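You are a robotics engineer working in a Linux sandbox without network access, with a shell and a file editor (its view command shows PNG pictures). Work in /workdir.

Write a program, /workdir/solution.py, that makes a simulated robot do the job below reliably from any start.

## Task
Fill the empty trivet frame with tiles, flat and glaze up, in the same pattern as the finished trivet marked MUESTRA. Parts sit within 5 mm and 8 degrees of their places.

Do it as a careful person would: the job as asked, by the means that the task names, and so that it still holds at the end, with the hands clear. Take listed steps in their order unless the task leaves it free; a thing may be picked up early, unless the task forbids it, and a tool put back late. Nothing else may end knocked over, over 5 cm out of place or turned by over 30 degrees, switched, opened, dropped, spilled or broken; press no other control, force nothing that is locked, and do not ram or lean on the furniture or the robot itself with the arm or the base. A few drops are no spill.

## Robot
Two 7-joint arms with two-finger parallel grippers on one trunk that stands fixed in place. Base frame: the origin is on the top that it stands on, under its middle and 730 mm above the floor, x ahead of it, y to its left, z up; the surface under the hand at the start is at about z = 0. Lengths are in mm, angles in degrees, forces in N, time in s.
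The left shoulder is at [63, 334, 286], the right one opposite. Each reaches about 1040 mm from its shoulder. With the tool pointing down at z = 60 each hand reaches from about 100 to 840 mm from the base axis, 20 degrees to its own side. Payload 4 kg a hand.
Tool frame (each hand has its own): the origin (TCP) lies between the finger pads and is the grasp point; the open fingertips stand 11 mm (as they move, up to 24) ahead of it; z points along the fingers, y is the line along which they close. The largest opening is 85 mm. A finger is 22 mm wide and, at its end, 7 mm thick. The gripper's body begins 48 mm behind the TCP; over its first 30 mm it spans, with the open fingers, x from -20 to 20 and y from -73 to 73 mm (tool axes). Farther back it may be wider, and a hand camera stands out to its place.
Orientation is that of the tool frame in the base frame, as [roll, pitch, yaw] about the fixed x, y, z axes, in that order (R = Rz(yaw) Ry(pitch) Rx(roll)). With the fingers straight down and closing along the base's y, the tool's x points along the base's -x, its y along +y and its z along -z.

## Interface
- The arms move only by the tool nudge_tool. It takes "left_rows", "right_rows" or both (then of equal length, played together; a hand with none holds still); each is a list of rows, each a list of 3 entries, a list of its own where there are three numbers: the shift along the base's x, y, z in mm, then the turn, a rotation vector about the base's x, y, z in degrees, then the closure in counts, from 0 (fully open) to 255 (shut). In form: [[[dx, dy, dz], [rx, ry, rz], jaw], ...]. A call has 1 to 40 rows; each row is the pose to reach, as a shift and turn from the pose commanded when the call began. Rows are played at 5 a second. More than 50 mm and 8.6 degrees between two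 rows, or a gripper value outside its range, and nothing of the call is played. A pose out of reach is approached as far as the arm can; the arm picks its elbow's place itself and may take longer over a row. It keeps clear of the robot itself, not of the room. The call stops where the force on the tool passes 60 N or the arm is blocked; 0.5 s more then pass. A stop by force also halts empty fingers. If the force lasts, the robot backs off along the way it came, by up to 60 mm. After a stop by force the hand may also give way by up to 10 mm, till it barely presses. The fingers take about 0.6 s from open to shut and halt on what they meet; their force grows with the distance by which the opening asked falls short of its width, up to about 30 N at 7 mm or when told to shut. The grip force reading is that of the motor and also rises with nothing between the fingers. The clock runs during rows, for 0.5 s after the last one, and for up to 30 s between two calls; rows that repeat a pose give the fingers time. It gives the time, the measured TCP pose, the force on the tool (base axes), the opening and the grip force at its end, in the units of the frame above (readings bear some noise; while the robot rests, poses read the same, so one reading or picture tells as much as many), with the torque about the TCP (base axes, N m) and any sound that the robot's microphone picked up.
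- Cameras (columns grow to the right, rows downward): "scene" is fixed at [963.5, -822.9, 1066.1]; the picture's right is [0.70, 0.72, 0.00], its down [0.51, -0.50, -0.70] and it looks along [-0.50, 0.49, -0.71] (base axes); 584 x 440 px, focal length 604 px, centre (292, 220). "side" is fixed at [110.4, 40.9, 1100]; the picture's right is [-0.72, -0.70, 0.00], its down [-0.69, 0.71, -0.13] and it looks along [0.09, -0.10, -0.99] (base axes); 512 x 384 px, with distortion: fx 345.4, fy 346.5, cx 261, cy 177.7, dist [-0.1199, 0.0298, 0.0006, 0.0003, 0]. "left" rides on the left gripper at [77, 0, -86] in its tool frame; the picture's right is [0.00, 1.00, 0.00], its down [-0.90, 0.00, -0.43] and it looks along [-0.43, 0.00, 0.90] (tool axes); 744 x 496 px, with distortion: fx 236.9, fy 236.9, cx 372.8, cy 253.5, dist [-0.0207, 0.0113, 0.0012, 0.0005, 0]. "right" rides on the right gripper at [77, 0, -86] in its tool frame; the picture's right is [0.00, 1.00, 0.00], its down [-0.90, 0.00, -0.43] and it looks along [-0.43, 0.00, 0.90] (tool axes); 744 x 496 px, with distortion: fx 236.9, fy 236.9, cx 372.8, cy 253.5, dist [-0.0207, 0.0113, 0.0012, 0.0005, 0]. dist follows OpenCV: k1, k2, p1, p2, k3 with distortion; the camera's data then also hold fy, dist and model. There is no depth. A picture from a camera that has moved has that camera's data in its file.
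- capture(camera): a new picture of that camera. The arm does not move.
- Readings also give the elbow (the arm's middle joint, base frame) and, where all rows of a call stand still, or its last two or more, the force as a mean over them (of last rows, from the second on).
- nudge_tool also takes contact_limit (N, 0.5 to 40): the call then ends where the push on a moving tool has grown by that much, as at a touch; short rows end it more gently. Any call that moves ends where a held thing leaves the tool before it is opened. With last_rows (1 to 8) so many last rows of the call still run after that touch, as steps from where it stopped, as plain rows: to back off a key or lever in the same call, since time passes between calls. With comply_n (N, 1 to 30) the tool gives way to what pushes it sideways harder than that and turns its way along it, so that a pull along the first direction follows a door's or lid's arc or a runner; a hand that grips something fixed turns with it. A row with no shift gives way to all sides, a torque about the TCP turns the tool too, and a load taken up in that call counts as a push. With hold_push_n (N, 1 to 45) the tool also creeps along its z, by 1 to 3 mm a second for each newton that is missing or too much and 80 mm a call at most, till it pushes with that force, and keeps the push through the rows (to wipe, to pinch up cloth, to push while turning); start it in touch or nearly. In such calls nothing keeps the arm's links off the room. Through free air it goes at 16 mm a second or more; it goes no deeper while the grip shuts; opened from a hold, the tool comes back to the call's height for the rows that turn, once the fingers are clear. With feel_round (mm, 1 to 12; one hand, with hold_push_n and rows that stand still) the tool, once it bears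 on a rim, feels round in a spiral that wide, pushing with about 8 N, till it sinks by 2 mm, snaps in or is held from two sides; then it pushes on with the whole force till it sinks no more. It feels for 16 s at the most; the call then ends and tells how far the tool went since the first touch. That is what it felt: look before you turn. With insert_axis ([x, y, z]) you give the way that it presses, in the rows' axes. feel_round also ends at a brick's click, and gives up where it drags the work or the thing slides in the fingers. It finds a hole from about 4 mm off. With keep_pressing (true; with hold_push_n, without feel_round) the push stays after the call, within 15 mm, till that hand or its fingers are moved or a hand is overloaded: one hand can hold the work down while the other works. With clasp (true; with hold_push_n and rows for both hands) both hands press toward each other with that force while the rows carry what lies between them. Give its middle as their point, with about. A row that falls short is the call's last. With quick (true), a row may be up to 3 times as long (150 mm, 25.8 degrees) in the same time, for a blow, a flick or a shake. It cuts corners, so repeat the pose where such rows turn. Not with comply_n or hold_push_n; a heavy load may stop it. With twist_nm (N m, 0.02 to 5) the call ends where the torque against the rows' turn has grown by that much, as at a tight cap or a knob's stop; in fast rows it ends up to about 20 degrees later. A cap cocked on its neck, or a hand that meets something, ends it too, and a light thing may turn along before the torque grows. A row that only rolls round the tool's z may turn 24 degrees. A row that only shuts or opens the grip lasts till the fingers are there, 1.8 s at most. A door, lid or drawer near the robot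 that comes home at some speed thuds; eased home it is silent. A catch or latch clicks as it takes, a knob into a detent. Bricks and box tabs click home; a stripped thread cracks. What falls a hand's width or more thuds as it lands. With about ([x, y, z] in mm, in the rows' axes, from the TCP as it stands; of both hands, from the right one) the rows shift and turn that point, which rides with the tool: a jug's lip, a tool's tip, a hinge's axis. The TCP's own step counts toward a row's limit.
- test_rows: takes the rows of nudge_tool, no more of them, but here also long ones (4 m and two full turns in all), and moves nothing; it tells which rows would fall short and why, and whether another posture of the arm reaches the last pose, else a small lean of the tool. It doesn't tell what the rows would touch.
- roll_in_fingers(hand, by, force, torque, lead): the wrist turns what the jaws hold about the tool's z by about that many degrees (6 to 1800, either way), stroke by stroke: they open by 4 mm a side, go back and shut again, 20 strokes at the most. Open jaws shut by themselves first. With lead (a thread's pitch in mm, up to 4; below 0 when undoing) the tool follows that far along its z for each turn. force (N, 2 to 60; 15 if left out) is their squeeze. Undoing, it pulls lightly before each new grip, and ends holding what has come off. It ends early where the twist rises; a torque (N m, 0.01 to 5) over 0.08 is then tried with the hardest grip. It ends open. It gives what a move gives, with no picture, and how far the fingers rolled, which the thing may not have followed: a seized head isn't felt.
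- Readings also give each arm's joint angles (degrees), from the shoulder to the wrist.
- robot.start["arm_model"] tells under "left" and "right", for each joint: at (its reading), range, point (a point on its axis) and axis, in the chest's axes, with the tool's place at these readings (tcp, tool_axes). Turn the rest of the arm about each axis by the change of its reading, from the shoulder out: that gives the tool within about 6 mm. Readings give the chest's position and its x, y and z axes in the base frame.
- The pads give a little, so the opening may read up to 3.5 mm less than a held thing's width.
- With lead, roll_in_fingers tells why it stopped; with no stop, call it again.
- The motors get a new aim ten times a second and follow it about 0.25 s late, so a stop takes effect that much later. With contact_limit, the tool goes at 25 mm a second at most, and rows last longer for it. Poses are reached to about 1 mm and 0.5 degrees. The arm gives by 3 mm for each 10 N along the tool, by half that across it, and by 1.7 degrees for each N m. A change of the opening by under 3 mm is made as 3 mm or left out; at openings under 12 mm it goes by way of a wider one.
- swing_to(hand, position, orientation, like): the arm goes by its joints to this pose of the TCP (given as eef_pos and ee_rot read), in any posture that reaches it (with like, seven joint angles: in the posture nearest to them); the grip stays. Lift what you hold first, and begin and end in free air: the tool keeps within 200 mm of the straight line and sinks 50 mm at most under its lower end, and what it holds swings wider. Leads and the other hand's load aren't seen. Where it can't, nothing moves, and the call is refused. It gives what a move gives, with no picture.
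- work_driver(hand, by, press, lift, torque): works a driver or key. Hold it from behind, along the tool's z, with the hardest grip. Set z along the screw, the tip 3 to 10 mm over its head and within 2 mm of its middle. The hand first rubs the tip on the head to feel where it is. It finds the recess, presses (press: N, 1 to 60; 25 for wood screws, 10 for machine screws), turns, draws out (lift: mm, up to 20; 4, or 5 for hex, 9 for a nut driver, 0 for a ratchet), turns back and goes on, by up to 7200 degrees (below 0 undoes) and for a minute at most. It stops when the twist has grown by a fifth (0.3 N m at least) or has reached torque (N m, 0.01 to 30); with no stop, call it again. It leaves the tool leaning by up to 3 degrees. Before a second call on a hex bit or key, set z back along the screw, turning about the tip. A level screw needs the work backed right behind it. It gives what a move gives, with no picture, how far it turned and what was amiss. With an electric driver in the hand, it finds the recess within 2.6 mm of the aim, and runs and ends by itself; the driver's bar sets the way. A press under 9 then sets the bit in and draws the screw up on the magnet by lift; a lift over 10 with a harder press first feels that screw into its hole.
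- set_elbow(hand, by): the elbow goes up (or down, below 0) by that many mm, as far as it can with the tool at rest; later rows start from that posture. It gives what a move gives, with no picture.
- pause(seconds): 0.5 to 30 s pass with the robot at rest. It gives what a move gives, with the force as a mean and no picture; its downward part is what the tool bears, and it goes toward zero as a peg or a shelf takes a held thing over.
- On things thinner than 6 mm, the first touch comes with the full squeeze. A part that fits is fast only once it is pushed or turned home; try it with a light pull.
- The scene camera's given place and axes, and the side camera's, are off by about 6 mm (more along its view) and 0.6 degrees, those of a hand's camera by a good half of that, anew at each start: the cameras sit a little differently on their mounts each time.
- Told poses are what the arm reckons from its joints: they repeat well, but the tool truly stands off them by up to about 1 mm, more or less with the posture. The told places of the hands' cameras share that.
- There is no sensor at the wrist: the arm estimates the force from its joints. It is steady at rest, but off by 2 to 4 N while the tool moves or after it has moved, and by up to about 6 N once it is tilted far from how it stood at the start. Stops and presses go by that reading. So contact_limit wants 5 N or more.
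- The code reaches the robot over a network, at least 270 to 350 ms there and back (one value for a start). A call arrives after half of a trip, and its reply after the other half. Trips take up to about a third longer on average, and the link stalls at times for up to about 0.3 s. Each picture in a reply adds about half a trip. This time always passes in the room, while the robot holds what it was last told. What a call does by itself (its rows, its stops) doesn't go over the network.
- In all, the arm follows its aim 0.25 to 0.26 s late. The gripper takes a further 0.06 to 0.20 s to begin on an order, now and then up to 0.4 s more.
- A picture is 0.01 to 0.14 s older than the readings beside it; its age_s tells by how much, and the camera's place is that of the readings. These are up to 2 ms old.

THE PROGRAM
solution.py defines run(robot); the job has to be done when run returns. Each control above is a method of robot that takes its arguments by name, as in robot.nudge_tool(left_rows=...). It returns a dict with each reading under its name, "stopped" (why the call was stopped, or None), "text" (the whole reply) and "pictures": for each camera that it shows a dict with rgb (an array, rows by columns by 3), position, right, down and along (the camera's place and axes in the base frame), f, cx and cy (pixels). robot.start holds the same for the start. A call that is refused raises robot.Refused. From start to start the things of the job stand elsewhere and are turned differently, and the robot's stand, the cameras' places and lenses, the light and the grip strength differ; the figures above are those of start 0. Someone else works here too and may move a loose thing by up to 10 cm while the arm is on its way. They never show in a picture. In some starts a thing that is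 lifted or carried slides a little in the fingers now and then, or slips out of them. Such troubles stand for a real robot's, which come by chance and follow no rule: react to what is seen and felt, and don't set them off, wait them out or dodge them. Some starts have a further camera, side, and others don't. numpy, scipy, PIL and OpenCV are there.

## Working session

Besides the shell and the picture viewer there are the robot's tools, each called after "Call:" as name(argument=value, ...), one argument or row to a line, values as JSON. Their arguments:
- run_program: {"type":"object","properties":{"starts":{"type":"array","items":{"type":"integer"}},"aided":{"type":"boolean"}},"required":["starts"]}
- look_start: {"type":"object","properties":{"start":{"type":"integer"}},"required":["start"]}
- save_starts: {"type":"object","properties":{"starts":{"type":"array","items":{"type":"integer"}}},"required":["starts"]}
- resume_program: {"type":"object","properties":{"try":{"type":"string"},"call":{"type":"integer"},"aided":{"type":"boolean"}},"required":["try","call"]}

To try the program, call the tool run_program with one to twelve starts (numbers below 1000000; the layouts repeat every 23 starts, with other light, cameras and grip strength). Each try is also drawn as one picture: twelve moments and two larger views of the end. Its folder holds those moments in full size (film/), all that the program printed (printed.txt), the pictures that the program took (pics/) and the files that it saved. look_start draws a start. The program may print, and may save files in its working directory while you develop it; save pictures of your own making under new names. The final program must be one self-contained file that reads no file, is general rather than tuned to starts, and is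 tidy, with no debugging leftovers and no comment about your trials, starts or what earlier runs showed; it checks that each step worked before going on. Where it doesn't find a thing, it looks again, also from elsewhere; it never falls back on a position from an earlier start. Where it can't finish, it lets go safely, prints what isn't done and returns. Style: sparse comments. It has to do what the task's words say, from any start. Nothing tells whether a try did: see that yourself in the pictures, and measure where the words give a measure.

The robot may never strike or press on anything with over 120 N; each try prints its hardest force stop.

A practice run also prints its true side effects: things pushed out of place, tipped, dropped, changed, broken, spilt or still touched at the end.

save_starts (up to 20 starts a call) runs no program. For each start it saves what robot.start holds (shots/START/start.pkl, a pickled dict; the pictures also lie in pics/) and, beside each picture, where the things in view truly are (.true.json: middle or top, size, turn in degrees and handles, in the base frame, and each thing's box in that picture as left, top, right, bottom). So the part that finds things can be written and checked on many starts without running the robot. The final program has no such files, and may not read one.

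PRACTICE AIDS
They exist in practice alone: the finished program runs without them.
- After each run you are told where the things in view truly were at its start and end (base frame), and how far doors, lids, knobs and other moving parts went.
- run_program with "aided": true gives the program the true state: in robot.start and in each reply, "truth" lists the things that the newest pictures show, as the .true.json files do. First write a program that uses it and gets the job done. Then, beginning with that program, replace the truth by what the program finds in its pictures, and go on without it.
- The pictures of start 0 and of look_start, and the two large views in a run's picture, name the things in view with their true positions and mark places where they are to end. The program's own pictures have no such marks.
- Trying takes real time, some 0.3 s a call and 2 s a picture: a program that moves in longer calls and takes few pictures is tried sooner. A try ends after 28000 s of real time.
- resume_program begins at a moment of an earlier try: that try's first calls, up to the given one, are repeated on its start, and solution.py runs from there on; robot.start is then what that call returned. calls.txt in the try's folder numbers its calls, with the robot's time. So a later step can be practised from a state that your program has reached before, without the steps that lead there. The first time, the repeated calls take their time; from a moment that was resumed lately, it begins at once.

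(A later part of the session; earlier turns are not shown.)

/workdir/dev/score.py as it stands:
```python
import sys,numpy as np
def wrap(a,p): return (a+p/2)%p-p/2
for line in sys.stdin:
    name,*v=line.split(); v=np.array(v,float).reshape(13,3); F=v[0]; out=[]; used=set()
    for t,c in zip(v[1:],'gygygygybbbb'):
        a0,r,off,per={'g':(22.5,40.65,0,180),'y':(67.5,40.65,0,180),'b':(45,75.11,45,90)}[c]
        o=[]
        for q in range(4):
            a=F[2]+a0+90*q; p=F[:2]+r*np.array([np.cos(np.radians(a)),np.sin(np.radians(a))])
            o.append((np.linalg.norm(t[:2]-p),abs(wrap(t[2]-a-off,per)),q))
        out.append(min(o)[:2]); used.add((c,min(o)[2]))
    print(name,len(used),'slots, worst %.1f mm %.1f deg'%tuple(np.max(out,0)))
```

```bash
cd /workdir && python3 dev/score.py <<'E'
7012 169 -3 88 183 -43 -70 205 -21 -24 209 11 21 187 33 -115 154 37 -69 152 -40 65 131 -16 20 132 14 156 112 -55 88 225 48 87 220 -59 -92 117 53 -93
7013 224 -259 -91 209 -220 111 260 -276 -23 263 -245 22 208 -295 -114 185 -274 -159 186 -244 -23 238 -299 -69 240 -223 -114 171 -205 179 276 -315 -91 279 -206 -1 170 -312 -1
7014 244 -197 11 279 -174 -147 283 -204 -11 266 -233 123 203 -188 -12 222 -162 -57 253 -157 78 209 -219 -146 235 -236 -103 201 -260 -79 181 -154 -80 307 -240 -170 287 -134 -79
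7015 252 -96 -92 213 -111 -158 235 -133 66 291 -82 21 215 -79 -24 238 -57 -69 289 -113 -23 267 -135 -69 269 -58 -113 199 -40 88 196 -149 88 307 -44 89 304 -151 -2
7016 270 -148 -90 231 -163 -158 307 -163 -22 286 -186 -68 254 -185 -113 254 -109 112 232 -131 157 309 -132 23 286 -111 -112 216 -202 -90 324 -94 -90 216 -93 90 324 -202 -180
7017 258 -195 -103 300 -189 -171 291 -218 -36 218 -201 10 234 -227 -125 251 -153 99 283 -162 -125 264 -236 -80 225 -170 145 193 -235 77 298 -259 77 218 -130 166 323 -155 -13
7018 288 -199 -85 250 -218 28 327 -212 -17 307 -237 117 301 -161 -108 269 -162 117 250 -187 -16 325 -180 -152 275 -237 71 229 -150 -175 238 -257 -176 337 -141 95 346 -249 5
7019 280 -248 -89 264 -210 -67 317 -263 -21 242 -265 24 243 -233 -21 297 -287 -66 295 -211 -111 320 -231 24 266 -286 69 225 -195 91 228 -303 -89 333 -193 91 336 -301 92
7020 276 -136 -95 236 -147 17 313 -154 -28 288 -176 107 256 -171 -117 317 -124 -163 240 -116 153 265 -96 -73 296 -101 -117 217 -185 175 334 -87 -96 228 -77 84 324 -195 -95
7021 282 -5 -90 322 10 23 319 -23 -23 297 -45 -68 266 -43 -114 267 34 -68 245 11 -24 243 -21 -158 299 32 -112 228 49 -1 337 48 90 228 -59 -91 336 -59 90
7022 230 -190 -80 253 -226 123 270 -200 -12 266 -168 -148 221 -230 -103 194 -212 32 241 -151 -103 209 -154 122 191 -181 -12 168 -146 -80 186 -252 -80 293 -234 -170 275 -128 -80
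E
cat runs/03[78]_start70*/printed.txt | sort | uniq -c; grep -l slipped runs/03[78]_start70*/printed.txt | wc -l; md5sum solution.py runs/038_start7022/solution.py; grep -n "#" solution.py | grep -v "# ----"
python3 - <<'E'
import cv2,glob,numpy as np
ims=[]
for d in sorted(glob.glob('runs/03[78]_start70*')):
    f=max(glob.glob(d+'/pics/*.png'),key=lambda f:int(f.split('/')[-1].split('_')[0]))
    im=cv2.resize(cv2.imread(f),(330,220),interpolation=cv2.INTER_AREA); cv2.putText(im,d[-4:],(5,18),0,.6,(0,0,255),2); ims.append(im)
ims+=[ims[0]*0]*(-len(ims)%4)
cv2.imwrite('v/ends.png',np.vstack([np.hstack(ims[i:i+4]) for i in range(0,len(ims),4)]))
E
```

```text
7012 12 slots, worst 2.2 mm 1.0 deg
7013 12 slots, worst 2.4 mm 0.5 deg
7014 12 slots, worst 2.1 mm 1.5 deg
7015 12 slots, worst 2.1 mm 1.5 deg
7016 12 slots, worst 2.1 mm 0.5 deg
7017 12 slots, worst 2.0 mm 1.0 deg
7018 12 slots, worst 2.0 mm 1.5 deg
7019 12 slots, worst 2.8 mm 1.0 deg
7020 12 slots, worst 2.2 mm 1.0 deg
7021 12 slots, worst 2.5 mm 1.5 deg
7022 12 slots, worst 2.3 mm 0.5 deg
     23 Done: all tiles lie flat in the sample's pattern.
      1 Trying again: a green tile is no longer where it was seen
      1 Trying again: a tile does not lie as it seemed to
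      4 Trying again: the fingers did not close on the tile's flanks
      1 Trying again: the fingers have no room over a tile
      7 Trying again: the tile has slid in the fingers
     23 Trying again: the tile slipped out of the fingers
      3 Trying again: the views of the frame disagree
8
7c44d4706746f59db5d8e9427f870784  solution.py
7c44d4706746f59db5d8e9427f870784  runs/038_start7022/solution.py
18:PITCH = 44.0  # side of a place in the star
27:STANDING = 46.0  # the tilt from which a tile counts as being on its edge
28:INNER = 75.7  # half widths of a trivet
386:        # Unmix the colours, so that neither a dark joint nor a bare flank shifts the edge.
722:        self.clay = []  # places where a tile may lie on its edge or upside down
988:WRIST = 309.4  # from the wrist joint to the TCP
989:REACH = (252.0, 716.0)  # from the shoulder to the wrist joint
990:KEEP_OUT = (([22, 0, -100], 133), ([0, 0, -WRIST], 112))  # from the hand and wrist to a column
991:STIFFNESS = 3.5  # N for each mm that the arm gives
1018:        self.held = None  # a Tile in the tool's coordinates
1198:DEPTH = 4.8  # how far the fingertips reach down a tile's flanks
1199:NARROW = 13.0  # the opening for pressing on a tile
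1200:FLIP = 124  # the lean of a grip that stands an upside-down tile on its edge
1201:RELAY = 9.0  # the cost of laying a tile down on its way
1202:PATIENCE = 24  # rounds without a newly seated tile
1258:        self.setbacks = (Setback, robot.Refused, ValueError, cv2.error)  # a fit may fail, too
1263:        self.spots = []  # where tiles were laid aside
1264:        self.handled = Counter()  # how often a tile was set or drawn into each slot
1277:    # Looking
1373:    # Planning
1487:    # Handling
1784:    # The whole
```

View /workdir/v/ends.png

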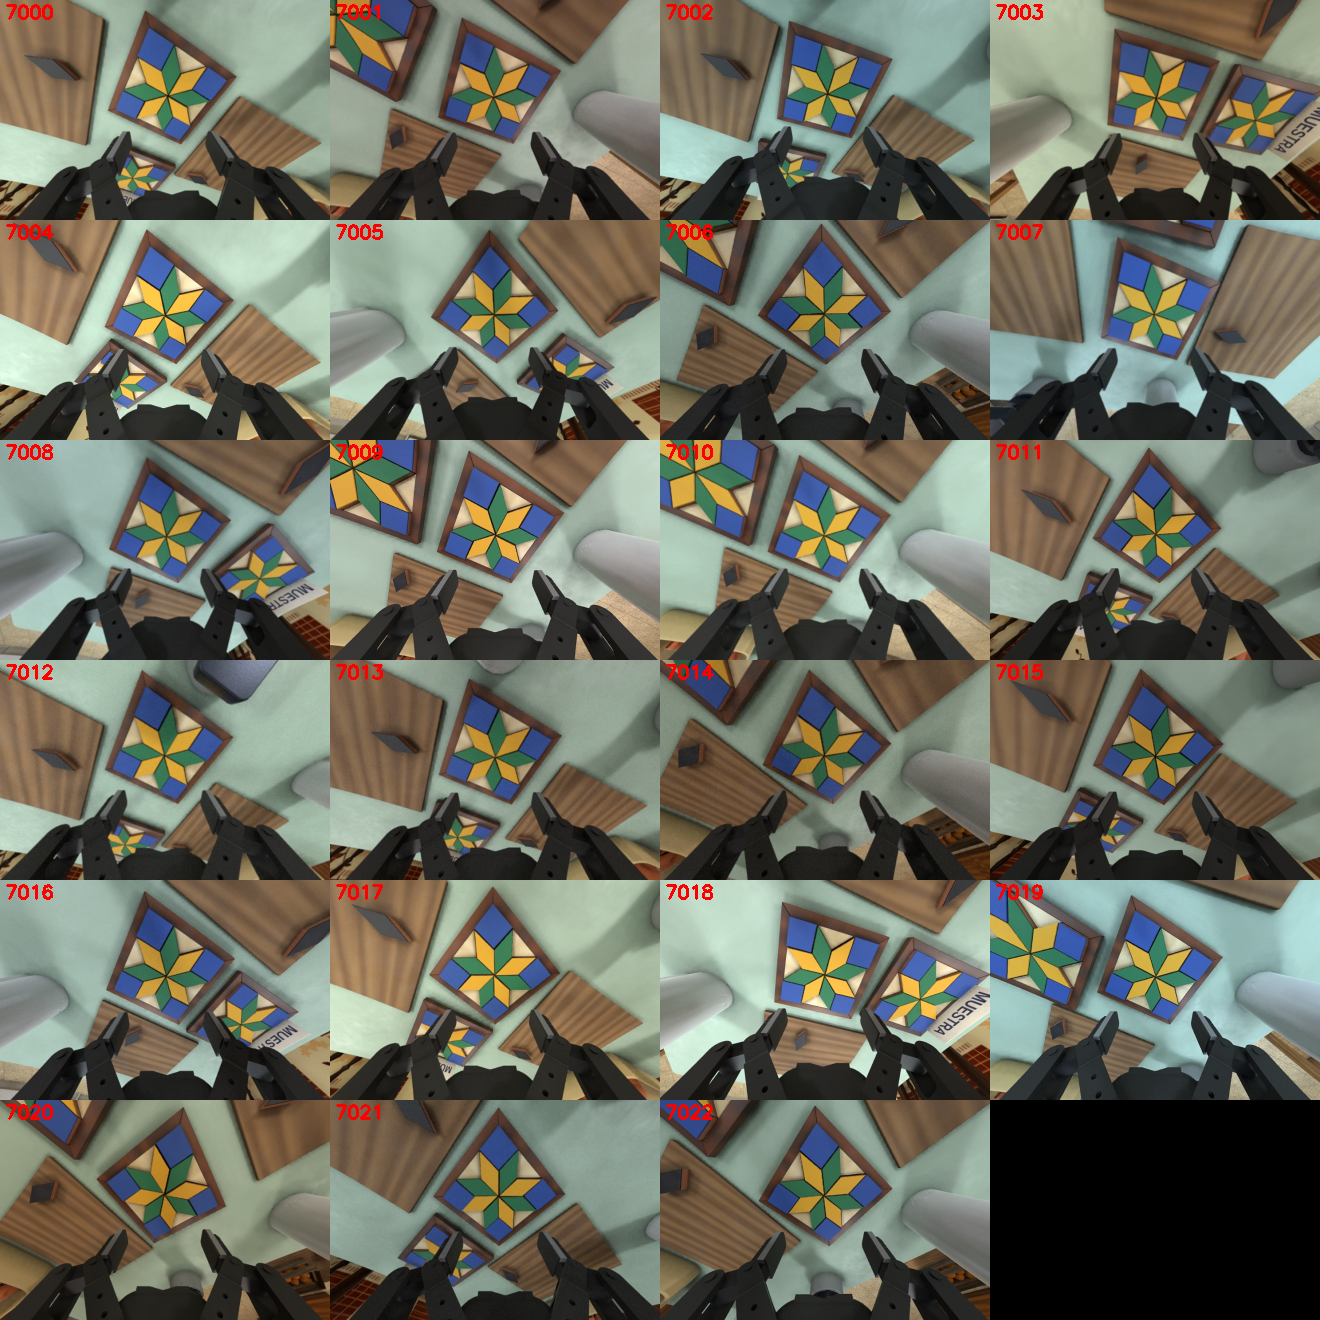

